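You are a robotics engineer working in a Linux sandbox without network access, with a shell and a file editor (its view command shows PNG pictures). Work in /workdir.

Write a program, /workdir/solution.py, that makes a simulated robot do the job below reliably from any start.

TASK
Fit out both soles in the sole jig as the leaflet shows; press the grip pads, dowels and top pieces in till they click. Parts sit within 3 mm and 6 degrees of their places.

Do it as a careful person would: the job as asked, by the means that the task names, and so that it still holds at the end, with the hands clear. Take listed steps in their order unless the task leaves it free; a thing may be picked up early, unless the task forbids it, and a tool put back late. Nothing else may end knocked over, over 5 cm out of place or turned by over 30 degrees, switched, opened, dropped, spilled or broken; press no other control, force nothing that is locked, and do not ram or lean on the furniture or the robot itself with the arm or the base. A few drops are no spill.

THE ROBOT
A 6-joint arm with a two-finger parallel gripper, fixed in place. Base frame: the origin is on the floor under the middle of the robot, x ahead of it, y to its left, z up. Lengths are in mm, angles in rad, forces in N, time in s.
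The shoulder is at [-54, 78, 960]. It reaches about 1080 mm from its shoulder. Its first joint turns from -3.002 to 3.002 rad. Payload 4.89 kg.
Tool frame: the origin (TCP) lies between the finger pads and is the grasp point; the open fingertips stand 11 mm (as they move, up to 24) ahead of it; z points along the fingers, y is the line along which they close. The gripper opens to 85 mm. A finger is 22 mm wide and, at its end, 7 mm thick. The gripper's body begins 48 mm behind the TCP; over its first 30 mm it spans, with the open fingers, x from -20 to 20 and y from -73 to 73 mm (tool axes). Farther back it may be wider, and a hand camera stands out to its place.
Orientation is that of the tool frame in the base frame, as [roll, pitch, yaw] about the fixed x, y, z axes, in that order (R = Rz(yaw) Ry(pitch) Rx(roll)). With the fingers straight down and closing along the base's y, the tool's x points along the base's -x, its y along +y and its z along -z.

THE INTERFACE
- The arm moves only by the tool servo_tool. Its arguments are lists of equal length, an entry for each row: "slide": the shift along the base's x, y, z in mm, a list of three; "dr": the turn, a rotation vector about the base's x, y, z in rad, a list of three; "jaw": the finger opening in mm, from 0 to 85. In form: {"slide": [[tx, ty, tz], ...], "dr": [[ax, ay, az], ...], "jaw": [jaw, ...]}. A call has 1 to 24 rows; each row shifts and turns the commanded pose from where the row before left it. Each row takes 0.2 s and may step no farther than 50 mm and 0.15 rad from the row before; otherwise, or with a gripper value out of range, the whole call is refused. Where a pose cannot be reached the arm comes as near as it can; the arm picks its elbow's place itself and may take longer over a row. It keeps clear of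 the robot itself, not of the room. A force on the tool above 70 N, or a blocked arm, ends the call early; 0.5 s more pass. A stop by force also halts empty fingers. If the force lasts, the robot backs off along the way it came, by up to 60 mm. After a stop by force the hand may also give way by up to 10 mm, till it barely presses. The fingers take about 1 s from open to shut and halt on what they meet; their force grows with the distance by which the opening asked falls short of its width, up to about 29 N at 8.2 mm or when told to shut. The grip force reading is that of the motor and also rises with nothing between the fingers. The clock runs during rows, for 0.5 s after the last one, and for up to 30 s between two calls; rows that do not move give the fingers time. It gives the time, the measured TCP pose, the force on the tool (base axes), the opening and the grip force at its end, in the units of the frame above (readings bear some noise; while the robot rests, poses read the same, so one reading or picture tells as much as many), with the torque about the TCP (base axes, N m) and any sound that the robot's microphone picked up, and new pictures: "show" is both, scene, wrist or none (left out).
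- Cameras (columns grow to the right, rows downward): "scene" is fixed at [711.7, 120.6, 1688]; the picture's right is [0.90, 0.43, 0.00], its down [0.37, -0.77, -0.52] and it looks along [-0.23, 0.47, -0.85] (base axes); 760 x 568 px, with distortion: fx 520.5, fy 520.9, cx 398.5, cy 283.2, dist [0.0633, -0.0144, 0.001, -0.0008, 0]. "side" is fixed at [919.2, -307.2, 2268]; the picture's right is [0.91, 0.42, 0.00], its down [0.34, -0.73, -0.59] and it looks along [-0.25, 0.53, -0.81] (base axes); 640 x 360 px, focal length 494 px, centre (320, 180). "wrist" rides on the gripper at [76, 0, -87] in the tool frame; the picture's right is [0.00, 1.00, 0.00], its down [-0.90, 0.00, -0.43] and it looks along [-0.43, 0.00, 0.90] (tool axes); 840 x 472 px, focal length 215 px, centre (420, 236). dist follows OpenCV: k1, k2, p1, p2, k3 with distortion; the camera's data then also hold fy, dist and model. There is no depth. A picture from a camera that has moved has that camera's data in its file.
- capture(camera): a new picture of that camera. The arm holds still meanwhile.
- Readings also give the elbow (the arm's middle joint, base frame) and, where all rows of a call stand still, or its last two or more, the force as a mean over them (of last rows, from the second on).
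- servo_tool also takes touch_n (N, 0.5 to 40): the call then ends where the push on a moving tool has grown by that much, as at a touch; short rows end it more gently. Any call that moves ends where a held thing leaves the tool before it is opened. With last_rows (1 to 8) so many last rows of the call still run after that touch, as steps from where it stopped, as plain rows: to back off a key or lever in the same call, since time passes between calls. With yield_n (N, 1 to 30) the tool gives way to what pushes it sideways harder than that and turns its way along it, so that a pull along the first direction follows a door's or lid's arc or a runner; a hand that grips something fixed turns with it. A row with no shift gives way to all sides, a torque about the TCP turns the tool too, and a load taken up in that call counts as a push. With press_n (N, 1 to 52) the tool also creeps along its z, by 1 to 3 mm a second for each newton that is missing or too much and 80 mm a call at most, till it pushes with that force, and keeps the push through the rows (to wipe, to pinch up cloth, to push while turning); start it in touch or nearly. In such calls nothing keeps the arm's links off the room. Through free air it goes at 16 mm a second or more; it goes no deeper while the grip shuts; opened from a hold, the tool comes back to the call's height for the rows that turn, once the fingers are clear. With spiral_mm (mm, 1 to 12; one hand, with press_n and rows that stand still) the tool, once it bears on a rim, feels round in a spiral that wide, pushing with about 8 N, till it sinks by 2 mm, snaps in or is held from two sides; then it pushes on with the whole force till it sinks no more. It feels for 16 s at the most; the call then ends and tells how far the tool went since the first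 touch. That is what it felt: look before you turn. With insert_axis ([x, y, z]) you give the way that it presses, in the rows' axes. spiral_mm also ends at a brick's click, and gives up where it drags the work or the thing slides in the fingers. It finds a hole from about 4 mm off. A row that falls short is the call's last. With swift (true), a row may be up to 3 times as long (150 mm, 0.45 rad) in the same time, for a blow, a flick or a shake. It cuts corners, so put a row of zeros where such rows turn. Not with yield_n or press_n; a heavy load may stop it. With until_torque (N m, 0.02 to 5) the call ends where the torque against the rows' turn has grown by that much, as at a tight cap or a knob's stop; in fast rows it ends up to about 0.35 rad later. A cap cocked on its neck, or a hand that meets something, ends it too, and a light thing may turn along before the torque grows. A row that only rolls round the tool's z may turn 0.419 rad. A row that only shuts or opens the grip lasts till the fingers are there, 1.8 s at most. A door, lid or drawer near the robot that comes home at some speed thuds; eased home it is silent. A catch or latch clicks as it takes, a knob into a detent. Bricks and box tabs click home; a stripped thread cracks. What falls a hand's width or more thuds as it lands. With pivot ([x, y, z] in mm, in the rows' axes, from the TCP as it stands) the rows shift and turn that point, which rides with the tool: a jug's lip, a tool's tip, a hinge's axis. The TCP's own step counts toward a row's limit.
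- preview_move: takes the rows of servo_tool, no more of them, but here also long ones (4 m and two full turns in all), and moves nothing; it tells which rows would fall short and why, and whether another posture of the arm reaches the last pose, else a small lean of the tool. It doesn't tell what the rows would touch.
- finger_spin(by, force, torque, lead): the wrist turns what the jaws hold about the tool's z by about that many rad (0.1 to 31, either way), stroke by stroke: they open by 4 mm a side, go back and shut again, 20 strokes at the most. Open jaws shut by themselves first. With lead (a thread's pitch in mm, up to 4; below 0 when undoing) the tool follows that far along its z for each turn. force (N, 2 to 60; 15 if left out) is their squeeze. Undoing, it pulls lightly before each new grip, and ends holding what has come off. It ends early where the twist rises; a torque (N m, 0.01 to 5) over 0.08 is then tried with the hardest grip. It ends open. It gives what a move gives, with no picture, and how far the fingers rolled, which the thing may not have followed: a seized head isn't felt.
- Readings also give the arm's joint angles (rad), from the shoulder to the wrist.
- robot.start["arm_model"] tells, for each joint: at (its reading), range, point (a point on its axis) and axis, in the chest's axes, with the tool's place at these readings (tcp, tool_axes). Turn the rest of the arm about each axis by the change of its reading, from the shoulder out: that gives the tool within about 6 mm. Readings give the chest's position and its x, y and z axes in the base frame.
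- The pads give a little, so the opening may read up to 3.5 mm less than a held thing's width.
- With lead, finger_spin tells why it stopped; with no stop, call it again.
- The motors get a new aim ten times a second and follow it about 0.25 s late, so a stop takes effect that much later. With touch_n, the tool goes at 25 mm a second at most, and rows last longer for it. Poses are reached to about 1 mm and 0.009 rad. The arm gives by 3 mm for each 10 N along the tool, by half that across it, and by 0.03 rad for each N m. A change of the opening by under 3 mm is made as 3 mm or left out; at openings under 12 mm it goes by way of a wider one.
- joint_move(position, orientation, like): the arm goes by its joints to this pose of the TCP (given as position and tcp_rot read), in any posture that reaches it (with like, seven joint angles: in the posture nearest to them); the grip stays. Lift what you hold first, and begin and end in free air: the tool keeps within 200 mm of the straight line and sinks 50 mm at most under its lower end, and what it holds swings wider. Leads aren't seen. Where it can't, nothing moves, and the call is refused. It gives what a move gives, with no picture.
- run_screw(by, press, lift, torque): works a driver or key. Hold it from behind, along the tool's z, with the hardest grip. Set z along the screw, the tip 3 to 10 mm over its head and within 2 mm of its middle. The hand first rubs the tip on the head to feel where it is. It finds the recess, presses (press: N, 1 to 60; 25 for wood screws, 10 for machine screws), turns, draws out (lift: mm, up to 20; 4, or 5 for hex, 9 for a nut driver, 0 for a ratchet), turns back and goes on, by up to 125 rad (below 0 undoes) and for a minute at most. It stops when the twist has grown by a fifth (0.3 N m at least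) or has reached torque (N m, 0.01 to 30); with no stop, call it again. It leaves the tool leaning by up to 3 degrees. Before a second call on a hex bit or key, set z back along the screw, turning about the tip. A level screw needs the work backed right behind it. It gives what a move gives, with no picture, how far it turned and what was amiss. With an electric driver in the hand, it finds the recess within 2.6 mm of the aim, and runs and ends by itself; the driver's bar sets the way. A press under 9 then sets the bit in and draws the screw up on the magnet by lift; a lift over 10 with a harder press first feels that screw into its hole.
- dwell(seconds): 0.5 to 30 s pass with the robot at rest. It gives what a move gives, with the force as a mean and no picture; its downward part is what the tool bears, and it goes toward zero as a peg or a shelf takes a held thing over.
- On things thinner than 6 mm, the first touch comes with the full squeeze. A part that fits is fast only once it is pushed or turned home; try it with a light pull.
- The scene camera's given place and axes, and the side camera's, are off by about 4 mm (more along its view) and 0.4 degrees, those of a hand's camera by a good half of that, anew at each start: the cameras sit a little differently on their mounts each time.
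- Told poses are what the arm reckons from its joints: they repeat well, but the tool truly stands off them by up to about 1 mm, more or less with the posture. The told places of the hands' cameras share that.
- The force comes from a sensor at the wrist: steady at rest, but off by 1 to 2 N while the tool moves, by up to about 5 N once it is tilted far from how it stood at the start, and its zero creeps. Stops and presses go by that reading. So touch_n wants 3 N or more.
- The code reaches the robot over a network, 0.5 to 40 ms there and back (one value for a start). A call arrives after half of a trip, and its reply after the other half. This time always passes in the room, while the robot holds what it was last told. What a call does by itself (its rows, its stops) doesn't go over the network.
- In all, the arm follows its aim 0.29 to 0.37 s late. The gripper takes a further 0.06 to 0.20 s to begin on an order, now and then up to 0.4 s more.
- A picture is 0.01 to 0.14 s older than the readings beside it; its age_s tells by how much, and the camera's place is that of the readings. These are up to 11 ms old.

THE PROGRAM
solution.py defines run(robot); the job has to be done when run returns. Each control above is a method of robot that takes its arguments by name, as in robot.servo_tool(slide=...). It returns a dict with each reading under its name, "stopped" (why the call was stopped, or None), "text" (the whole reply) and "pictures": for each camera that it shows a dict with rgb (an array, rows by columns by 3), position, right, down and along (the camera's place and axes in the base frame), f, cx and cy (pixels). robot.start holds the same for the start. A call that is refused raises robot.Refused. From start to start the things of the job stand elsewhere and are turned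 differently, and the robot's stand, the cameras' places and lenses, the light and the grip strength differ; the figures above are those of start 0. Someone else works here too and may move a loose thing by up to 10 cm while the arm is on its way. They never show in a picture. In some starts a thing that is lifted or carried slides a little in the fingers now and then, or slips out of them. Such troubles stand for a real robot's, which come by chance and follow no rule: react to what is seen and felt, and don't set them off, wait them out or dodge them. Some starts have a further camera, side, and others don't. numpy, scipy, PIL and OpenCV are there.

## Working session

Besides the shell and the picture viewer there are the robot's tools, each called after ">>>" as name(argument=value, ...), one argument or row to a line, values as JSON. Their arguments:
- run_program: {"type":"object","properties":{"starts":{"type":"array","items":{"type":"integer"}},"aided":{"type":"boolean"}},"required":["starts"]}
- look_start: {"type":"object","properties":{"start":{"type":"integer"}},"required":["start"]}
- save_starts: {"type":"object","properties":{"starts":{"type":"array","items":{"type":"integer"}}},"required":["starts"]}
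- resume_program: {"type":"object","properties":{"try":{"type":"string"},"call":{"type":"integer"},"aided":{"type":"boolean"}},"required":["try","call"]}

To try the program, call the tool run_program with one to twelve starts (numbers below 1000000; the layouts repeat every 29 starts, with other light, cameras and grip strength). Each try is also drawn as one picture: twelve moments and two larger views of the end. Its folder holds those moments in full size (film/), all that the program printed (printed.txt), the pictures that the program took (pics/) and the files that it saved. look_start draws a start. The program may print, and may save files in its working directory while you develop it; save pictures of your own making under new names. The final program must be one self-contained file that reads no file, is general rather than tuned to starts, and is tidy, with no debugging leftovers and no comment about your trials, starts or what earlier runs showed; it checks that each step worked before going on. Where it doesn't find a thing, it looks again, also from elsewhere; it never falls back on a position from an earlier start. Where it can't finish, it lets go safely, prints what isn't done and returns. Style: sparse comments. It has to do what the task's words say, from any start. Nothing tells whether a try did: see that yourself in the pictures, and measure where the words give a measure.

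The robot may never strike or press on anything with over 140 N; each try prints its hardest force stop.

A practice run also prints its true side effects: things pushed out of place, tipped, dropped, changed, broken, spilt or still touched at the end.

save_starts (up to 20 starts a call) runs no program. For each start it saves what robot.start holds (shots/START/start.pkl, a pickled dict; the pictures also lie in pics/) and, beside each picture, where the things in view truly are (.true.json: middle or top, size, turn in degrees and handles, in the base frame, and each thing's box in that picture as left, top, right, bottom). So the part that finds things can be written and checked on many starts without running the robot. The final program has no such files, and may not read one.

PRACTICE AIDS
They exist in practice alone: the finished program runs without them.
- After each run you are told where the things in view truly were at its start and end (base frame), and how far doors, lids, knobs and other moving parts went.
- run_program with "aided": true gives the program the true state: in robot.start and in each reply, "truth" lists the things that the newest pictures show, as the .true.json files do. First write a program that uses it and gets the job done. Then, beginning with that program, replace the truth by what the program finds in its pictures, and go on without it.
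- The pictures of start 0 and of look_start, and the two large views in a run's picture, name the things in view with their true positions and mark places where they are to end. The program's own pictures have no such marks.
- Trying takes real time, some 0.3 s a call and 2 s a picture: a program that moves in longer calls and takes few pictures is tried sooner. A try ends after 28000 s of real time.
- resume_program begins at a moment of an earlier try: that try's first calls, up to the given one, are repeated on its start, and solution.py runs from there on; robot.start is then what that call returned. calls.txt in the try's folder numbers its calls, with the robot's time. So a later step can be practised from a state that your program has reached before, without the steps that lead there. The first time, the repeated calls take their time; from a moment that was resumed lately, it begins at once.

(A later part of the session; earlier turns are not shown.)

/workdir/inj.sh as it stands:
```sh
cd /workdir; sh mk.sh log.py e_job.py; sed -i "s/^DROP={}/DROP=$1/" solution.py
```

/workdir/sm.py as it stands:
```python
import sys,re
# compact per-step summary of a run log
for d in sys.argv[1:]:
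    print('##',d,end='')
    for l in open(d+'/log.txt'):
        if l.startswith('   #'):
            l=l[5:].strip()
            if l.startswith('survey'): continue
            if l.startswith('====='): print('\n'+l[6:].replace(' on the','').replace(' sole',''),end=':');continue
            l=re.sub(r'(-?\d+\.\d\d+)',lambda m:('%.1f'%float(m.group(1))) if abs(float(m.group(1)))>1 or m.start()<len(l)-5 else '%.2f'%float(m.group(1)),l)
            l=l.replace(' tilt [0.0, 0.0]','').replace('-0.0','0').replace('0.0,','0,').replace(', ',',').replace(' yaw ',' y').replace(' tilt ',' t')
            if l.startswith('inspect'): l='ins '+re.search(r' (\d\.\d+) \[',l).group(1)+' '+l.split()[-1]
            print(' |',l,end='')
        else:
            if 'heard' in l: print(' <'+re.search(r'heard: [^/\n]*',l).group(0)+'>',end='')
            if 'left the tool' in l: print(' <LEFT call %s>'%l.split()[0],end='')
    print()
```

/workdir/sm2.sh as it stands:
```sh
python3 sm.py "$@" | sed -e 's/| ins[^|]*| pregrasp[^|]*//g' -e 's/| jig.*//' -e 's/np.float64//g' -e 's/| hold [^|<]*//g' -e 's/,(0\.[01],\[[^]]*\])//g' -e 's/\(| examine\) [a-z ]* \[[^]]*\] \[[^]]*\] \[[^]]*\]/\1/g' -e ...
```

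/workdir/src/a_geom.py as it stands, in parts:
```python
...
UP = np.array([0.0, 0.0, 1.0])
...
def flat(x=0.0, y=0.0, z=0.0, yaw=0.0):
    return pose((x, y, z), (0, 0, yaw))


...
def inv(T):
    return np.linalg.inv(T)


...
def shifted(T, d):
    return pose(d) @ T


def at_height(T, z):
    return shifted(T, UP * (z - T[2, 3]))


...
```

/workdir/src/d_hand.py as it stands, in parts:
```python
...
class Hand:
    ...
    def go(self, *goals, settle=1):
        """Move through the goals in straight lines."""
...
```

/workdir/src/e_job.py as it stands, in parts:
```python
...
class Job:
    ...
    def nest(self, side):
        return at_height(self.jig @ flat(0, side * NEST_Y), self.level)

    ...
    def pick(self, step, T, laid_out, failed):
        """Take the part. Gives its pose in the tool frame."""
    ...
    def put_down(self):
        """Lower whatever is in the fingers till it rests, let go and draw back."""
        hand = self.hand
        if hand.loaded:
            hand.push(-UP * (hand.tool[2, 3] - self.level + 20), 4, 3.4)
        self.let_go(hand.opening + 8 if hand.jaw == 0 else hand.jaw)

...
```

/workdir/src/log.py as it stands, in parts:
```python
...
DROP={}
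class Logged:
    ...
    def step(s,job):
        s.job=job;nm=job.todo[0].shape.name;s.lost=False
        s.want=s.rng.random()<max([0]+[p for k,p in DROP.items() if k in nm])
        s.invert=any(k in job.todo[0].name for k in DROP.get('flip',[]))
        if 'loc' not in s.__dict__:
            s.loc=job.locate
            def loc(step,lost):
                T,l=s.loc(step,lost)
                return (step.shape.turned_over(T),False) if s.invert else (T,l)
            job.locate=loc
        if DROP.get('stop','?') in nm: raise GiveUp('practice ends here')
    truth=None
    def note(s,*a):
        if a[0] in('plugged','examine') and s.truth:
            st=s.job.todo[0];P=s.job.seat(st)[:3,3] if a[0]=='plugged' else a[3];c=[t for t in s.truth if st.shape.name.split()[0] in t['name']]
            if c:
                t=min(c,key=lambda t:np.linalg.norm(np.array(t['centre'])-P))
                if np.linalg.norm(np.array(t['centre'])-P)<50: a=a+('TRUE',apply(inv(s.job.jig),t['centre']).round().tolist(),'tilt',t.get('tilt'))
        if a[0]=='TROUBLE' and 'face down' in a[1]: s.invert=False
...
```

>>> run_program(
  starts=[17,25,26,27,28,29],
  aided=true,
)

```text
start 17: the program ran to its end; ended at 220 s after 186 calls; force stops 0; side effects: none; picture: runs/029_start17/film.png
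truly, at the start (base frame, mm): left sole middle [183.0, 808.0, 767.0], turned 32.0 degrees; dark heel lift middle [538.0, 369.0, 763.0], turned 49.0 degrees; pale heel lift middle [414.0, 368.0, 763.0], turned 49.0 degrees; tan heel lift middle [592.0, 431.0, 763.0], turned 49.0 degrees; right sole middle [121.0, 908.0, 767.0], turned 32.0 degrees; dark heel lift middle [523.0, 492.0, 763.0], turned 49.0 degrees; pale heel lift middle [607.0, 308.0, 763.0], turned 49.0 degrees; tan heel lift middle [484.0, 308.0, 763.0], turned 49.0 degrees; heel dowel middle [634.0, 368.0, 763.0], turned -41.0 degrees; heel dowel middle [659.0, 397.0, 763.0], turned -41.0 degrees; rubber top piece middle [553.0, 247.0, 764.0], turned 49.0 degrees; grip pad middle [602.0, 534.0, 760.0], turned -41.0 degrees; heel dowel middle [663.0, 343.0, 763.0], turned -41.0 degrees; heel dowel middle [688.0, 372.0, 763.0], turned -41.0 degrees; rubber top piece middle [469.0, 430.0, 764.0], turned 49.0 degrees; grip pad middle [692.0, 454.0, 760.0], turned -41.0 degrees
truly, at the end (base frame, mm): left sole middle [326.0, 710.0, 767.0], turned 45.0 degrees; dark heel lift middle [538.0, 369.0, 763.0], turned 49.0 degrees; pale heel lift middle [414.0, 368.0, 763.0], turned 49.0 degrees; tan heel lift middle [592.0, 431.0, 763.0], turned 49.0 degrees; right sole middle [419.0, 615.0, 767.0], turned 45.0 degrees; dark heel lift middle [523.0, 492.0, 763.0], turned 49.0 degrees; pale heel lift middle [607.0, 308.0, 763.0], turned 49.0 degrees; tan heel lift middle [484.0, 308.0, 763.0], turned 49.0 degrees; heel dowel middle [634.0, 368.0, 763.0], turned -41.0 degrees; heel dowel middle [659.0, 397.0, 763.0], turned -41.0 degrees; rubber top piece middle [553.0, 247.0, 764.0], turned 49.0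 degrees; grip pad middle [365.0, 750.0, 772.0], turned 46.0 degrees; heel dowel middle [663.0, 343.0, 763.0], turned -41.0 degrees; heel dowel middle [688.0, 372.0, 763.0], turned -41.0 degrees; rubber top piece middle [469.0, 430.0, 764.0], turned 49.0 degrees; grip pad middle [459.0, 654.0, 772.0], turned 45.0 degrees
left sole: a move was stopped; trying again
right sole: a move was stopped; trying again
grip pad on the left sole: a move was stopped; trying again
grip pad on the right sole: a move was stopped; trying again
Stopped: practice ends here. Not done: dowel on the left sole; dowel on the left sole; dowel on the right sole; dowel on the right sole; dark lift on the left sole; dark lift on the right sole; pale lift on the left sole; pale lift on the right sole; tan lift on the left sole; tan lift on the right sole; top piece on the left sole; top piece on the right sole

start 25: the program ran to its end; ended at 287 s after 391 calls; force stops 0; side effects: none; picture: runs/029_start25/film.png
truly, at the start (base frame, mm): left sole middle [193.0, 926.0, 767.0], turned 66.0 degrees; dark heel lift middle [546.0, 470.0, 763.0], turned 35.0 degrees; pale heel lift middle [426.0, 497.0, 763.0], turned 35.0 degrees; tan heel lift middle [613.0, 517.0, 763.0], turned 35.0 degrees; right sole middle [85.0, 974.0, 767.0], turned 66.0 degrees; dark heel lift middle [560.0, 592.0, 763.0], turned 35.0 degrees; pale heel lift middle [599.0, 395.0, 763.0], turned 35.0 degrees; tan heel lift middle [479.0, 422.0, 763.0], turned 35.0 degrees; heel dowel middle [639.0, 446.0, 763.0], turned -55.0 degrees; heel dowel middle [670.0, 468.0, 763.0], turned -55.0 degrees; rubber top piece middle [532.0, 347.0, 764.0], turned 35.0 degrees; grip pad middle [647.0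, 615.0, 760.0], turned -55.0 degrees; heel dowel middle [661.0, 415.0, 763.0], turned -55.0 degrees; heel dowel middle [692.0, 437.0, 763.0], turned -55.0 degrees; rubber top piece middle [493.0, 545.0, 764.0], turned 35.0 degrees; grip pad middle [716.0, 517.0, 760.0], turned -55.0 degrees
truly, at the end (base frame, mm): left sole middle [326.0, 781.0, 767.0], turned 45.0 degrees; dark heel lift middle [546.0, 470.0, 763.0], turned 35.0 degrees; pale heel lift middle [426.0, 497.0, 763.0], turned 35.0 degrees; tan heel lift middle [613.0, 517.0, 763.0], turned 35.0 degrees; right sole middle [420.0, 688.0, 767.0], turned 45.0 degrees; dark heel lift middle [560.0, 592.0, 763.0], turned 35.0 degrees; pale heel lift middle [599.0, 395.0, 763.0], turned 35.0 degrees; tan heel lift middle [479.0, 422.0, 763.0], turned 35.0 degrees; heel dowel middle [639.0, 447.0, 763.0], turned -55.0 degrees; heel dowel middle [670.0, 468.0, 763.0], turned -55.0 degrees; rubber top piece middle [532.0, 347.0, 764.0], turned 35.0 degrees; grip pad middle [364.0, 821.0, 772.0], turned 44.0 degrees; heel dowel middle [661.0, 415.0, 763.0], turned -55.0 degrees; heel dowel middle [692.0, 437.0, 763.0], turned -55.0 degrees; rubber top piece middle [493.0, 545.0, 764.0], turned 35.0 degrees; grip pad middle [460.0, 726.0, 772.0], turned -135.0 degrees
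left sole: a move was stopped; trying again
right sole: a move was stopped; trying again
grip pad on the left sole: a move was stopped; trying again
grip pad on the left sole: it has to be laid in the open first; trying again
grip pad on the right sole: a move was stopped; trying again
grip pad on the right sole: it has to be laid in the open first; trying again
Stopped: practice ends here. Not done: dowel on the left sole; dowel on the left sole; dowel on the right sole; dowel on the right sole; dark lift on the left sole; dark lift on the right sole; pale lift on the left sole; pale lift on the right sole; tan lift on the left sole; tan lift on the right sole; top piece on the left sole; top piece on the right sole

start 26: the program ran to its end; ended at 331 s after 234 calls; force stops 0; side effects: none; picture: runs/029_start26/film.png
truly, at the start (base frame, mm): left sole middle [236.0, 841.0, 767.0], turned 59.0 degrees; dark heel lift middle [625.0, 380.0, 763.0], turned 41.0 degrees; pale heel lift middle [503.0, 397.0, 763.0], turned 41.0 degrees; tan heel lift middle [687.0, 434.0, 763.0], turned 41.0 degrees; right sole middle [135.0, 901.0, 767.0], turned 59.0 degrees; dark heel lift middle [627.0, 504.0, 763.0], turned 41.0 degrees; pale heel lift middle [685.0, 311.0, 763.0], turned 41.0 degrees; tan heel lift middle [563.0, 327.0, 763.0], turned 41.0 degrees; heel dowel middle [720.0, 366.0, 763.0], turned -49.0 degrees; heel dowel middle [749.0, 391.0, 763.0], turned -49.0 degrees; rubber top piece middle [623.0, 257.0, 764.0], turned 41.0 degrees; grip pad middle [712.0, 534.0, 760.0], turned -49.0 degrees; heel dowel middle [745.0, 337.0, 763.0], turned -49.0 degrees; heel dowel middle [774.0, 362.0, 763.0], turned -49.0 degrees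; rubber top piece middle [565.0, 450.0, 764.0], turned 41.0 degrees; grip pad middle [790.0, 443.0, 760.0], turned -49.0 degrees
truly, at the end (base frame, mm): left sole middle [396.0, 709.0, 767.0], turned 45.0 degrees; dark heel lift middle [625.0, 380.0, 763.0], turned 41.0 degrees; pale heel lift middle [503.0, 397.0, 763.0], turned 41.0 degrees; tan heel lift middle [687.0, 434.0, 763.0], turned 41.0 degrees; right sole middle [491.0, 616.0, 767.0], turned 45.0 degrees; dark heel lift middle [627.0, 504.0, 763.0], turned 41.0 degrees; pale heel lift middle [685.0, 311.0, 763.0], turned 41.0 degrees; tan heel lift middle [563.0, 327.0, 763.0], turned 41.0 degrees; heel dowel middle [720.0, 366.0, 763.0], turned -49.0 degrees; heel dowel middle [749.0, 391.0, 763.0], turned -49.0 degrees; rubber top piece middle [623.0, 257.0, 764.0], turned 41.0 degrees; grip pad middle [435.0, 749.0, 772.0], turned 44.0 degrees; heel dowel middle [745.0, 337.0, 763.0], turned -49.0 degrees; heel dowel middle [774.0, 362.0, 763.0], turned -49.0 degrees; rubber top piece middle [565.0, 450.0, 764.0], turned 41.0 degrees; grip pad middle [531.0, 655.0, 772.0], turned 44.0 degrees
left sole: a move was stopped; trying again
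right sole: a move was stopped; trying again
grip pad on the left sole: a move was stopped; trying again
grip pad on the left sole: it lies askew in the fingers; trying again
grip pad on the right sole: a move was stopped; trying again
grip pad on the right sole: the grip missed; trying again
Stopped: practice ends here. Not done: dowel on the left sole; dowel on the left sole; dowel on the right sole; dowel on the right sole; dark lift on the left sole; dark lift on the right sole; pale lift on the left sole; pale lift on the right sole; tan lift on the left sole; tan lift on the right sole; top piece on the left sole; top piece on the right sole

start 27: the program ran to its end; ended at 253 s after 199 calls; force stops 0; side effects: none; picture: runs/029_start27/film.png
truly, at the start (base frame, mm): left sole middle [297.0, 844.0, 767.0], turned 43.0 degrees; dark heel lift middle [623.0, 426.0, 763.0], turned 41.0 degrees; pale heel lift middle [501.0, 443.0, 763.0], turned 41.0 degrees; tan heel lift middle [686.0, 480.0, 763.0], turned 41.0 degrees; right sole middle [216.0, 930.0, 767.0], turned 43.0 degrees; dark heel lift middle [626.0, 550.0, 763.0], turned 41.0 degrees; pale heel lift middle [683.0, 357.0, 763.0], turned 41.0 degrees; tan heel lift middle [561.0, 373.0, 763.0], turned 41.0 degrees; heel dowel middle [719.0, 412.0, 763.0], turned -49.0 degrees; heel dowel middle [747.0, 437.0, 763.0], turned -49.0 degrees; rubber top piece middle [621.0, 303.0, 764.0], turned 41.0 degrees; grip pad middle [710.0, 580.0, 760.0], turned -49.0 degrees; heel dowel middle [743.0, 383.0, 763.0], turned -49.0 degrees; heel dowel middle [772.0, 408.0, 763.0], turned -49.0 degrees; rubber top piece middle [563.0, 496.0, 764.0], turned 41.0 degrees;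 grip pad middle [788.0, 489.0, 760.0], turned -49.0 degrees
truly, at the end (base frame, mm): left sole middle [432.0, 745.0, 767.0], turned 45.0 degrees; dark heel lift middle [623.0, 426.0, 763.0], turned 41.0 degrees; pale heel lift middle [501.0, 443.0, 763.0], turned 41.0 degrees; tan heel lift middle [686.0, 480.0, 763.0], turned 41.0 degrees; right sole middle [525.0, 651.0, 767.0], turned 46.0 degrees; dark heel lift middle [626.0, 550.0, 763.0], turned 41.0 degrees; pale heel lift middle [683.0, 357.0, 763.0], turned 41.0 degrees; tan heel lift middle [561.0, 373.0, 763.0], turned 41.0 degrees; heel dowel middle [719.0, 412.0, 763.0], turned -49.0 degrees; heel dowel middle [747.0, 437.0, 763.0], turned -49.0 degrees; rubber top piece middle [621.0, 303.0, 764.0], turned 41.0 degrees; grip pad middle [564.0, 690.0, 772.0], turned 47.0 degrees; heel dowel middle [743.0, 383.0, 763.0], turned -49.0 degrees; heel dowel middle [772.0, 408.0, 763.0], turned -49.0 degrees; rubber top piece middle [563.0, 496.0, 764.0], turned 41.0 degrees; grip pad middle [471.0, 785.0, 772.0], turned 44.0 degrees
left sole: a move was stopped; trying again
right sole: a move was stopped; trying again
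grip pad on the left sole: a move was stopped; trying again
grip pad on the right sole: a move was stopped; trying again
Stopped: practice ends here. Not done: dowel on the left sole; dowel on the left sole; dowel on the right sole; dowel on the right sole; dark lift on the left sole; dark lift on the right sole; pale lift on the left sole; pale lift on the right sole; tan lift on the left sole; tan lift on the right sole; top piece on the left sole; top piece on the right sole

start 28: the program ran to its end; ended at 256 s after 206 calls; force stops 0; side effects: none; picture: runs/029_start28/film.png
truly, at the start (base frame, mm): left sole middle [197.0, 801.0, 767.0], turned 45.0 degrees; dark heel lift middle [595.0, 458.0, 763.0], turned 46.0 degrees; pale heel lift middle [472.0, 462.0, 763.0], turned 46.0 degrees; tan heel lift middle [652.0, 517.0, 763.0], turned 46.0 degrees; right sole middle [114.0, 885.0, 767.0], turned 45.0 degrees; dark heel lift middle [585.0, 581.0, 763.0], turned 46.0 degrees; pale heel lift middle [662.0, 394.0, 763.0], turned 46.0 degrees; tan heel lift middle [539.0, 398.0, 763.0], turned 46.0 degrees; heel dowel middle [691.0, 453.0, 763.0], turned -44.0 degrees; heel dowel middle [718.0, 481.0, 763.0], turned -44.0 degrees; rubber top piece middle [605.0, 335.0, 764.0], turned 46.0 degrees; grip pad middle [666.0, 619.0, 760.0], turned -44.0 degrees; heel dowel middle [719.0, 427.0, 763.0], turned -44.0 degrees; heel dowel middle [745.0, 455.0, 763.0], turned -44.0 degrees; rubber top piece middle [528.0, 521.0, 764.0], turned 46.0 degrees; grip pad middle [753.0, 537.0, 760.0], turned -44.0 degrees
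truly, at the end (base frame, mm): left sole middle [362.0, 745.0, 767.0], turned 45.0 degrees; dark heel lift middle [595.0, 458.0, 763.0], turned 46.0 degrees; pale heel lift middle [472.0, 462.0, 763.0], turned 46.0 degrees; tan heel lift middle [652.0, 517.0, 763.0], turned 46.0 degrees; right sole middle [455.0, 651.0, 767.0], turned 45.0 degrees; dark heel lift middle [585.0, 581.0, 763.0], turned 46.0 degrees; pale heel lift middle [662.0, 394.0, 763.0], turned 46.0 degrees; tan heel lift middle [539.0, 398.0, 763.0], turned 46.0 degrees; heel dowel middle [691.0, 453.0, 763.0], turned -44.0 degrees; heel dowel middle [718.0, 481.0, 763.0], turned -44.0 degrees; rubber top piece middle [605.0, 335.0, 764.0], turned 46.0 degrees; grip pad middle [495.0, 690.0, 772.0], turned 44.0 degrees; heel dowel middle [719.0, 427.0, 763.0], turned -44.0 degrees; heel dowel middle [745.0, 455.0, 763.0], turned -44.0 degrees; rubber top piece middle [528.0, 521.0, 764.0], turned 46.0 degrees; grip pad middle [401.0, 785.0, 772.0], turned 45.0 degrees
left sole: a move was stopped; trying again
right sole: a move was stopped; trying again
right sole: the fingers met something; trying again
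right sole: it lies askew in the fingers; trying again
grip pad on the left sole: a move was stopped; trying again
grip pad on the right sole: a move was stopped; trying again
grip pad on the right sole: a move was stopped; trying again
Stopped: practice ends here. Not done: dowel on the left sole; dowel on the left sole; dowel on the right sole; dowel on the right sole; dark lift on the left sole; dark lift on the right sole; pale lift on the left sole; pale lift on the right sole; tan lift on the left sole; tan lift on the right sole; top piece on the left sole; top piece on the right sole

start 29: the program ran to its end; ended at 179 s after 123 calls; force stops 0; side effects: none; picture: runs/029_start29/film.png
truly, at the start (base frame, mm): left sole middle [239.0, 892.0, 767.0], turned 63.0 degrees; dark heel lift middle [639.0, 440.0, 763.0], turned 48.0 degrees; pale heel lift middle [516.0, 442.0, 763.0], turned 48.0 degrees; tan heel lift middle [694.0, 501.0, 763.0], turned 48.0 degrees; right sole middle [134.0, 945.0, 767.0], turned 63.0 degrees; dark heel lift middle [626.0, 563.0, 763.0], turned 48.0 degrees; pale heel lift middle [707.0, 379.0, 763.0], turned 48.0 degrees; tan heel lift middle [584.0, 380.0, 763.0], turned 48.0 degrees; heel dowel middle [735.0, 438.0, 763.0], turned -42.0 degrees; heel dowel middle [761.0, 466.0, 763.0], turned -42.0 degrees; rubber top piece middle [652.0, 318.0, 764.0], turned 48.0 degrees; grip pad middle [706.0, 604.0, 760.0], turned -42.0 degrees; heel dowel middle [763.0, 412.0, 763.0], turned -42.0 degrees; heel dowel middle [789.0, 440.0, 763.0], turned -42.0 degrees; rubber top piece middle [571.0, 502.0, 764.0], turned 48.0 degrees; grip pad middle [795.0, 523.0, 760.0], turned -42.0 degrees
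truly, at the end (base frame, mm): left sole middle [396.0, 780.0, 767.0], turned 46.0 degrees; dark heel lift middle [639.0, 440.0, 763.0], turned 48.0 degrees; pale heel lift middle [516.0, 442.0, 763.0], turned 48.0 degrees; tan heel lift middle [694.0, 501.0, 763.0], turned 48.0 degrees; right sole middle [491.0, 687.0, 767.0], turned 45.0 degrees; dark heel lift middle [626.0, 563.0, 763.0], turned 48.0 degrees; pale heel lift middle [707.0, 379.0, 763.0], turned 48.0 degrees; tan heel lift middle [584.0, 380.0, 763.0], turned 48.0 degrees; heel dowel middle [735.0, 438.0, 763.0], turned -42.0 degrees; heel dowel middle [761.0, 466.0, 763.0], turned -42.0 degrees; rubber top piece middle [652.0, 318.0, 764.0], turned 48.0 degrees; grip pad middle [435.0, 820.0, 772.0], turned 46.0 degrees; heel dowel middle [763.0, 412.0, 763.0], turned -42.0 degrees; heel dowel middle [789.0, 440.0, 763.0], turned -42.0 degrees; rubber top piece middle [571.0, 502.0, 764.0], turned 48.0 degrees; grip pad middle [531.0, 726.0, 772.0], turned 44.0 degrees
left sole: a move was stopped; trying again
right sole: a move was stopped; trying again
grip pad on the right sole: a move was stopped; trying again
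Stopped: practice ends here. Not done: dowel on the left sole; dowel on the left sole; dowel on the right sole; dowel on the right sole; dark lift on the left sole; dark lift on the right sole; pale lift on the left sole; pale lift on the right sole; tan lift on the left sole; tan lift on the right sole; top piece on the left sole; top piece on the right sole
```

```bash
cd /workdir; sh sm2.sh runs/029_start25 runs/029_start26 runs/029_start28 | sed -e 's/| check 0 [^|]*//g' -e 's/| underside[^|]*//g' | cut -c1-1300
```

```text
## runs/029_start25 
left: | INJECT 7 8 <heard: thud> | !! a move was stopped | check 0.6 [0,-0.1,-0.6] y-0.1 0.99 | check 0.6 [-0.2,-0.2,-0.3] y-0.1 0.97
right: | ins 0 0.18 | ins 0.6 1 | plan ((0.3),'[-34,0,5.7] y-180 t[11.4,0]',53,16,'fit') | pregrasp [0.4,0,0] y-0.1 0.9 | INJECT 9 13 | !! a move was stopped | check -0.1 [-2.9,0.3,6.3] y1.6 0.18 | hunt [(0.5,[16,-2]),(0.4,[-32,-4]),(0.4,[-81,-7]),(0.4,[102,0]),(0.3,[60,-18]),(0.2,[127,39])] | examine y49.3 t[0,-0.1] 0.9 in jig [-3.7 -5.1 18.9] TRUE [-4,-7,14] t1 | held [-0.2,0.2,0] y0 0.98 | loose [-0.2,0.1,0.4] y-0.1 t[0,-0.6] 0.99 | err [0.2,0.8,11.3] | err [-0.8,0.5,-0.4] | check 0.8 [0.3,0.3,-0.4] y-0.2 0.97
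grip pad left: | INJECT 12 16 | !! a move was stopped | hunt [(0.3,[59,18])] | examine y48.9 t[32.9,-25.1] 0.8 in jig [56.7 16.1 7.7] TRUE [56,20,4] t45 | plan ((3.7),'[0,0,7.2] y90',80,5,'move') | !! it has to be laid in the open first | hunt [(0.8,[-185,-1])] | examine y136.9 t[-1,-1.7] 1 in jig [-184.2 0.2 -10.8] TRUE [-183,0,-16] t0 | held [1.2,1.1,0] y-0.2 0.66 | loose [-0.4,0.7,2.7] y0.9 t[1.6,-0.3] 0.88 | err [0.2,0.5,9.6] | err [0.1,0,3.1] <heard: snap > | err [0.2,0.1,1.1] | check 0.9 [0,0.1,0.5] y-0.6 0.98 
grip pad right: | INJECT 4 16 | !! a move was stopped | hunt [(0.8,[81,-322]),(0.2,[79,-281])] | examine y146.4 t[-8.1,-14.8] 1 in jig [ 79.6 -319.5 -0.8] TRUE [81,-319,-7] t16 | plan ((3.1),'[0,0,7.2] y90',80,5,'move') | !! it has to be laid in the open first | hunt [(0.8,[-185,-1]),(0.2,[55,66])] | examine y138.6 t[-0.6,0] 1 in jig [-183.6 0.4 -10.4] TRUE [-183,0,-16] t0 | held [1.2,1.3,0] y-1.1 0.74 | loose [-0.2,1,0.9] y-0.2 t[-0.5,-0.2] 0.94 | err [0.1,0.5,9.2] | err [0.2,0.4,2] <heard: snap > | err [0.8,0.2,0.2] | check 0.8 [0,0,0.8] y-0.1 0.99 
dowel left:
## runs/029_start26 
left: | INJECT 2 8 <heard: thud> | !! a move was stopped | hunt [(0.7,[-12,233]),(0.5,[-50,399]),(0.4,[-61,222]),(0.4,[52,261]),(0.3,[-106,214]),(0.3,[-6,390])] | examine y58.4 t[0.6,-0.3] 1 in jig [-14.2 228.5 9.5] TRUE [-14,229,4] t0 | plan ((0.5),'[-35.9,0,6.2] y-180 t[16.9,0]',53,16,'fit') | held [0.2,-0.4,0.1] y0.1 0.84 | loose [0.1,-0.3,0.8] y0.2 t[-0.3,0.5] 0.94 | err [0,-0.1,11.2] | err [-0.1,0,0.6] | check 0.8 [0.3,-0.1,-0.7] y0 0.96
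right: | INJECT 10 13 | !! a move was stopped | check -0.1 [0.5,0.3,-3] y2.4 0.13 | hunt [(0.5,[13,-5]),(0.4,[-35,-7]),(0.4,[59,-16]),(0.3,[105,-5]),(0.3,[-81,-10]),(0.2,[77,30])] | examine y48.5 t[-0.8,0.8] 0.9 in jig [-4.8 -9.4 18.7] TRUE [-5,-10,13] t1 | plan ((0.4),'[-35.9,0,6.2] y-180 t[16.9,0]',53,16,'fit') | held [0.1,0.8,0] y-0.1 0.61 | loose [-0.1,0.4,1.1] y-0.3 t[-0.2,-2.1] 0.9 | err [0,0.1,11.5] | err [0.3,0,0.3] | check 0.8 [0.9,-0.3,-0.3] y0.2 0.95
grip pad left: | INJECT 12 15 | !! a move was stopped | check 0.1 [0.1,0,-5] y1.6 0.09 | hunt [(0.8,[67,44])] | examine y38.7 t[-0.6,0.6] 0.9 in jig [58.5 45.3 21.8] TRUE [59,45,15] t0 | held [0.8,0.5,0] y0.5 0.84 | loose [-3.6,0.3,2.4] y4.5 t[-2.8,4.2] 0.93 | err [-0.5,-0.3,9.6] | err [-0.3,-0.2,9] | held [0.1,-0.1,0] y0.1 0.81 | loose [-6.7,0.4,-8] y-4 t[-49.8,-5.9] 0.89 | err [-0.1,-0.5,9] | err [0.8,-0.3,8.6] | err [0.7,-0.3,7.9] | held [1.3,0.2,0] y-1.3 t[0.1,0.1] 0.8 | loose [-5.9,0.9,-8] y-8 t[-48.6,-1.5] 0.87 | err [0.4,-0.1,8.9] | err [0.5,-0.2,8.1] | err [-0.8,-2.4,4.5] | err [-1.5,-2.4,4.8] | held [0.5,0.1,0] y-0.7 t[0.1,0] 0.82 | loose [-6.7,1.1,-7.6] y-11.2 t[-47.7,3.1] 0.94 | !! it lies askew in the fingers | hunt [(0.8,[-189,-1])] | examine y44.3 t[-2,-0.2] 1 in jig [-184.2 0.2 -9.5] TRUE [-184,0,-16] t2 | plan ((0.9),'[-4.1,0,17.2] y-180 t[11.4,0]',50,16,'fit') | held [0.5,0.3,0.1] y0.8 t[0,0.2] 0.76 | loose [-2.2,0.3,0.7] y-0.2 t[-2.8,-1.3] 0.82 | err [-0.4,0.1,8.6] | err [0.2,0.2,1.4] <heard: snap > | err [0.3,-0.1,-0.1] | check 0.8 [0.2,0.1,0.5] y0.2 0.99 
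grip pad right: <LEFT call 181> | !! a move was stopped | check 0.9 [0.6,-2.5,4.2] y-1.2 0.95 | hunt [(0.9,[65,-70]),(0.2,[76,72])] | examine y44.6 t[-10.3,10.9] 1 in jig [ 56.8 -68.2 22.2] TRUE [57,-69,15] t14 | plan ((1.1),'[0,-0.5,17.1] y180',50,16,'fit') <LEFT call 203> | !! the grip missed | hunt [(0.8,[64,-97]),(0.2,[43,76])] | examine y45.7 t[-10.4,11.3] 0.9 in jig [ 57.5 -94.1 22.1 ] TRUE [57,-95,15] t15 | plan ((2.2),'[4,-0.6,19.3] y-180 t[-11.4,0]',50,16,'fit') | held [0.7,-0.4,-0.1] y0.8 t[0,-0.2] 0.78 | loose [-3,1.5,10.7] y-2 t[7.3,-1.5] 0.84 | err [-0.3,0.5,8.9] | err [0.5,-0.1,1.3] <heard: snap > | err [1.2,-0.1,-0.1] | check 0.8 [0.1,0,0.6] y-1.2 0.98 
dowel left:
## runs/029_start28 
left: | ins 0.8 0.61 | INJECT 6 7 | !! a move was stopped | check 0.6 [0.7,-0.4,-0.1] y-0.2 0.99 | check 0.6 [0.7,-0.4,-0.1] y-0.2 0.99
right: | ins 0 0.22 | INJECT 10 13 | !! a move was stopped | check -0.1 [0.1,0.4,1.6] y-1.1 0.27 | hunt [(0.6,[-8,-9]),(0.4,[38,-13]),(0.4,[83,-20]),(0.4,[-58,-6]),(0.3,[-104,-2]),(0.2,[124,-1])] | examine y42.2 t[-19.6,18.5] 1 in jig [-9.2 -8.8 11.5] TRUE [-9,-13,7] t28 | plan ((3),'[-25.6,-5.3,15.6] y-180 t[-11.4,0]',53,7,'fit') | !! the fingers met something | check -0.1 [-2,0.3,-1.1] y-0.2 0.23 | hunt [(0.6,[14,-15]),(0.5,[-32,-15]),(0.4,[95,-22]),(0.3,[-78,-11]),(0.2,[52,-40]),(0.2,[-121,-29])] | examine y43.6 t[-20,18] 1 in jig [-8.5 -9.5 11.7] TRUE [-8,-13,7] t28 | plan ((2.8),'[-31.6,-5,14.1] y180 t[5.7,0]',53,7,'fit') | held [6.9,-0.4,0.7] y-0.5 t[0,-0.1] 0.23 | loose [1.9,-4.9,-1.2] y-0.1 t[-1.9,-7.4] 0.51 | !! it lies askew in the fingers | check 0.5 [-0.9,-0.4,-3.4] y-0.4 0.22 | hunt [(0.5,[17,-66]),(0.5,[-29,-73]),(0.4,[107,-79]),(0.4,[61,-82]),(0.4,[-75,-69]),(0.2,[135,-43])] | examine y45.1 t[-6,6.5] 1 in jig [ 1.2 -69.2 13.9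] TRUE [2,-71,9] t9 | held [0.5,0.3,0.1] y0 0.8 | loose [0.3,0.2,0.7] y0 t[0.1,0] 0.94 | err [-0.2,0.5,10.6] | err [-0.2,0.2,0.4] | check 0.9 [0,0.4,0.2] y0.1 1
grip pad left: | INJECT 15 15 | !! a move was stopped | check 0.9 [0,0.1,1.5] y-0.1 0.98 | check 0.9 [0,0.1,1.8] y-0.1 0.98 | pressed 0.08
grip pad right: | INJECT 5 15 | !! a move was stopped | hunt [(0.8,[101,-172]),(0.2,[323,-165]),(0.2,[76,76])] | examine y-8.3 t[-8.9,9.7] 0.9 in jig [ 101.2 -170.2 -5.2] TRUE [101,-173,-13] t13 | plan ((2.7),'[18.3,-0.2,18.3] y-180 t[-11.4,0]',50,16,'fit') | held [0.5,-0.6,-0.1] y1.4 t[0,-0.3] 0.58 | loose [0.2,0.9,7] y1.6 t[9.1,5.5] 1 <LEFT call 195> | !! a move was stopped | check 0.9 [-0.3,0,1.6] y-0.4 0.98 | check 0.9 [-0.2,-0.1,1.6] y-0.4 0.98 | pressed 0.08
dowel left:
```

```bash
cd /workdir; python3 - <<'E'
s=open('/workdir/src/log.py').read()
s=s.replace("            job.locate=loc\n","""            job.locate=loc
            if DROP.get('square'):
                sq=job.square_up
                def square(step):
                    hand=job.hand;goal=shifted(job.nest(step.side)@flat(2.5,0),UP*(1 if step.side>0 else 12))@inv(job.pick(step,job.soles[step.side],False,[]))
                    if step.side<0: goal=shifted(goal,job.jig[:3,0]*2+job.jig[:3,1]*3)
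                    hand.go(at_height(hand.tool,goal[2,3]),goal);job.put_down();s.note('=====','square');sq(step)
                job.square_up=square
""")
open('/workdir/src/log.py','w').write(s)
E
sh inj.sh "{'lift':.35,'top':.8,'dowel':.3,'span':(0.1,1.1),'square':1}"
```

```text
(no output)
```

>>> run_program(
  starts=[30,31,32,33],
  aided=true,
)

```text
start 30: the program ran to its end; ended at 317 s after 232 calls; force stops 0; side effects: none; picture: runs/030_start30/film.png
truly, at the start (base frame, mm): left sole middle [246.0, 777.0, 767.0], turned 16.0 degrees; dark heel lift middle [650.0, 378.0, 763.0], turned 42.0 degrees; pale heel lift middle [528.0, 392.0, 763.0], turned 42.0 degrees; tan heel lift middle [711.0, 433.0, 763.0], turned 42.0 degrees; right sole middle [213.0, 890.0, 767.0], turned 16.0 degrees; dark heel lift middle [650.0, 501.0, 763.0], turned 42.0 degrees; pale heel lift middle [711.0, 310.0, 763.0], turned 42.0 degrees; tan heel lift middle [589.0, 324.0, 763.0], turned 42.0 degrees; heel dowel middle [746.0, 366.0, 763.0], turned -48.0 degrees; heel dowel middle [774.0, 391.0, 763.0], turned -48.0 degrees; rubber top piece middle [650.0, 255.0, 764.0], turned 42.0 degrees; grip pad middle [734.0, 534.0, 760.0], turned -48.0 degrees; heel dowel middle [771.0, 337.0, 763.0], turned -48.0 degrees; heel dowel middle [799.0, 363.0, 763.0], turned -48.0 degrees; rubber top piece middle [589.0, 447.0, 764.0], turned 42.0 degrees; grip pad middle [814.0, 444.0, 760.0], turned -48.0 degrees
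truly, at the end (base frame, mm): left sole middle [431.0, 673.0, 767.0], turned 45.0 degrees; dark heel lift middle [650.0, 378.0, 763.0], turned 42.0 degrees; pale heel lift middle [528.0, 392.0, 763.0], turned 42.0 degrees; tan heel lift middle [711.0, 433.0, 763.0], turned 42.0 degrees; right sole middle [525.0, 580.0, 767.0], turned 45.0 degrees; dark heel lift middle [650.0, 501.0, 763.0], turned 42.0 degrees; pale heel lift middle [711.0, 310.0, 763.0], turned 42.0 degrees; tan heel lift middle [589.0, 324.0, 763.0], turned 42.0 degrees; heel dowel middle [378.0, 618.0, 779.0], turned 129.0 degrees; heel dowel middle [470.0, 526.0, 779.0], turned -50.0 degrees; rubber top piece middle [650.0, 255.0, 764.0], turned 42.0 degrees; grip pad middle [470.0, 713.0, 772.0], turned 46.0 degrees; heel dowel middle [490.0, 525.0, 776.0], turned -120.0 degrees; heel dowel middle [360.0, 599.0, 779.0], turned -51.0 degrees; rubber top piece middle [589.0, 447.0, 764.0], turned 42.0 degrees; grip pad middle [565.0, 619.0, 772.0], turned 45.0 degrees
dowel on the left sole: a move was stopped; trying again
Stopped: it was not found. Not done: dowel on the right sole; dark lift on the left sole; dark lift on the right sole; pale lift on the left sole; pale lift on the right sole; tan lift on the left sole; tan lift on the right sole; top piece on the left sole; top piece on the right sole

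start 31: the program ran to its end; ended at 622 s after 499 calls; force stops 0; side effects: none; picture: runs/030_start31/film.png
truly, at the start (base frame, mm): left sole middle [214.0, 827.0, 767.0], turned 41.0 degrees; dark heel lift middle [660.0, 395.0, 763.0], turned 46.0 degrees; pale heel lift middle [537.0, 399.0, 763.0], turned 46.0 degrees; tan heel lift middle [717.0, 454.0, 763.0], turned 46.0 degrees; right sole middle [136.0, 916.0, 767.0], turned 41.0 degrees; dark heel lift middle [651.0, 518.0, 763.0], turned 46.0 degrees; pale heel lift middle [727.0, 331.0, 763.0], turned 46.0 degrees; tan heel lift middle [604.0, 335.0, 763.0], turned 46.0 degrees; heel dowel middle [757.0, 390.0, 763.0], turned -44.0 degrees; heel dowel middle [783.0, 417.0, 763.0], turned -44.0 degrees; rubber top piece middle [670.0, 272.0, 764.0], turned 46.0 degrees; grip pad middle [732.0, 556.0, 760.0], turned -44.0 degrees; heel dowel middle [784.0, 363.0, 763.0], turned -44.0 degrees; heel dowel middle [810.0, 391.0, 763.0], turned -44.0 degrees; rubber top piece middle [594.0, 458.0, 764.0], turned 46.0 degrees; grip pad middle [819.0, 473.0, 760.0], turned -44.0 degrees
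truly, at the end (base frame, mm): left sole middle [396.0, 709.0, 767.0], turned 45.0 degrees; dark heel lift middle [429.0, 556.0, 778.0], turned 46.0 degrees; pale heel lift middle [431.0, 555.0, 784.0], turned 47.0 degrees; tan heel lift middle [432.0, 554.0, 790.0], turned 47.0 degrees; right sole middle [492.0, 621.0, 771.0], turned 46.0 degrees; dark heel lift middle [334.0, 644.0, 775.0], turned 45.0 degrees; pale heel lift middle [334.0, 644.0, 781.0], turned 46.0 degrees; tan heel lift middle [334.0, 644.0, 787.0], turned 47.0 degrees; rubber top piece middle [431.0, 553.0, 798.0], turned 45.0 degrees; grip pad middle [435.0, 749.0, 772.0], turned 44.0 degrees; rubber top piece middle [334.0, 644.0, 795.0], turned 48.0 degrees; grip pad middle [531.0, 660.0, 777.0], turned 46.0 degrees; leaflet middle [596.0, 898.0, 873.0], turned -50.0 degrees; heel parts board middle [690.0, 425.0, 750.0], turned -44.0 degrees
grip pad on the left sole: a move was stopped; trying again
dowel on the left sole: a move was stopped; trying again
pale lift on the left sole: a move was stopped; trying again
pale lift on the left sole: a move was stopped; trying again
tan lift on the left sole: a move was stopped; trying again
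top piece on the left sole: a move was stopped; trying again
top piece on the right sole: a move was stopped; trying again
Stopped: the right sole does not sit true in the jig. Not done: the last check

start 32: the program ran to its end; ended at 764 s after 624 calls; force stops 0; side effects: none; picture: runs/030_start32/film.png
truly, at the start (base frame, mm): left sole middle [133.0, 764.0, 767.0], turned 45.0 degrees; dark heel lift middle [558.0, 379.0, 763.0], turned 49.0 degrees; pale heel lift middle [435.0, 378.0, 763.0], turned 49.0 degrees; tan heel lift middle [612.0, 441.0, 763.0], turned 49.0 degrees; right sole middle [49.0, 847.0, 767.0], turned 45.0 degrees; dark heel lift middle [543.0, 501.0, 763.0], turned 49.0 degrees; pale heel lift middle [627.0, 318.0, 763.0], turned 49.0 degrees; tan heel lift middle [504.0, 317.0, 763.0], turned 49.0 degrees; heel dowel middle [654.0, 378.0, 763.0], turned -41.0 degrees; heel dowel middle [679.0, 407.0, 763.0], turned -41.0 degrees; rubber top piece middle [574.0, 257.0, 764.0], turned 49.0 degrees; grip pad middle [622.0, 543.0, 760.0], turned -41.0 degrees; heel dowel middle [683.0, 353.0, 763.0], turned -41.0 degrees; heel dowel middle [708.0, 382.0, 763.0], turned -41.0 degrees; rubber top piece middle [489.0, 439.0, 764.0], turned 49.0 degrees; grip pad middle [712.0, 465.0, 760.0], turned -41.0 degrees
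truly, at the end (base frame, mm): left sole middle [325.0, 709.0, 767.0], turned 46.0 degrees; dark heel lift middle [558.0, 379.0, 763.0], turned 49.0 degrees; pale heel lift middle [435.0, 378.0, 763.0], turned 49.0 degrees; tan heel lift middle [612.0, 441.0, 763.0], turned 49.0 degrees; right sole middle [419.0, 615.0, 767.0], turned 45.0 degrees; dark heel lift middle [543.0, 501.0, 763.0], turned 49.0 degrees; pale heel lift middle [627.0, 318.0, 763.0], turned 49.0 degrees; tan heel lift middle [504.0, 317.0, 763.0], turned 49.0 degrees; heel dowel middle [253.0, 634.0, 779.0], turned 100.0 degrees; heel dowel middle [363.0, 562.0, 779.0], turned -38.0 degrees; rubber top piece middle [574.0, 257.0, 764.0], turned 49.0 degrees; grip pad middle [458.0, 654.0, 772.0], turned 45.0 degrees; heel dowel middle [575.0, 399.0, 752.0], turned 62.0 degrees; heel dowel middle [272.0, 653.0, 779.0], turned 7.0 degrees; rubber top piece middle [489.0, 439.0, 764.0], turned 49.0 degrees; grip pad middle [364.0, 749.0, 772.0], turned 45.0 degrees
dowel on the left sole: a move was stopped; trying again
dowel on the left sole: a move was stopped; trying again
dowel on the right sole: there is no room for the fingers; trying again
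dowel on the right sole: there is no room for the fingers; trying again
dowel on the right sole: there is no room for the fingers; trying again
dowel on the right sole: there is no room for the fingers; trying again
dowel on the right sole: there is no room for the fingers; trying again
dowel on the right sole: there is no room for the fingers; trying again
dowel on the right sole: there is no room for the fingers; trying again
dowel on the right sole: there is no room for the fingers; trying again
dowel on the right sole: there is no room for the fingers; trying again
dowel on the right sole: there is no room for the fingers; trying again
Stopped: it would not go in. Not done: dowel on the right sole; dark lift on the left sole; dark lift on the right sole; pale lift on the left sole; pale lift on the right sole; tan lift on the left sole; tan lift on the right sole; top piece on the left sole; top piece on the right sole

start 33: the program ran to its end; ended at 645 s after 542 calls; force stops 0; side effects: none; picture: runs/030_start33/film.png
truly, at the start (base frame, mm): left sole middle [204.0, 802.0, 767.0], turned 42.0 degrees; dark heel lift middle [541.0, 319.0, 763.0], turned 47.0 degrees; pale heel lift middle [418.0, 322.0, 763.0], turned 47.0 degrees; tan heel lift middle [597.0, 378.0, 763.0], turned 47.0 degrees; right sole middle [125.0, 889.0, 767.0], turned 42.0 degrees; dark heel lift middle [530.0, 442.0, 763.0], turned 47.0 degrees; pale heel lift middle [608.0, 255.0, 763.0], turned 47.0 degrees; tan heel lift middle [484.0, 259.0, 763.0], turned 47.0 degrees; heel dowel middle [637.0, 314.0, 763.0], turned -43.0 degrees; heel dowel middle [663.0, 342.0, 763.0], turned -43.0 degrees; rubber top piece middle [551.0, 196.0, 764.0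], turned 47.0 degrees; grip pad middle [611.0, 481.0, 760.0], turned -43.0 degrees; heel dowel middle [665.0, 288.0, 763.0], turned -43.0 degrees; heel dowel middle [691.0, 316.0, 763.0], turned -43.0 degrees; rubber top piece middle [474.0, 382.0, 764.0], turned 47.0 degrees; grip pad middle [699.0, 398.0, 760.0], turned -43.0 degrees
truly, at the end (base frame, mm): left sole middle [326.0, 639.0, 767.0], turned 45.0 degrees; dark heel lift middle [359.0, 485.0, 778.0], turned 46.0 degrees; pale heel lift middle [263.0, 574.0, 781.0], turned 45.0 degrees; tan heel lift middle [361.0, 483.0, 790.0], turned 47.0 degrees; right sole middle [421.0, 550.0, 771.0], turned 47.0 degrees; dark heel lift middle [262.0, 574.0, 775.0], turned 45.0 degrees; pale heel lift middle [360.0, 484.0, 784.0], turned 46.0 degrees; tan heel lift middle [263.0, 574.0, 787.0], turned 45.0 degrees; rubber top piece middle [361.0, 482.0, 798.0], turned 47.0 degrees; grip pad middle [364.0, 679.0, 772.0], turned 45.0 degrees; rubber top piece middle [263.0, 574.0, 795.0], turned 45.0 degrees; grip pad middle [460.0, 589.0, 777.0], turned 47.0 degrees; leaflet middle [494.0, 870.0, 873.0], turned -47.0 degrees; heel parts board middle [570.0, 350.0, 750.0], turned -43.0 degrees; sole rest middle [163.0, 844.0, 751.0], turned -48.0 degrees
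dowel on the left sole: a move was stopped; trying again
dowel on the left sole: a move was stopped; trying again
dark lift on the left sole: a move was stopped; trying again
dark lift on the right sole: a move was stopped; trying again
pale lift on the left sole: a move was stopped; trying again
top piece on the left sole: a move was stopped; trying again
top piece on the right sole: a move was stopped; trying again
Stopped: the right sole does not sit true in the jig. Not done: the last check
```

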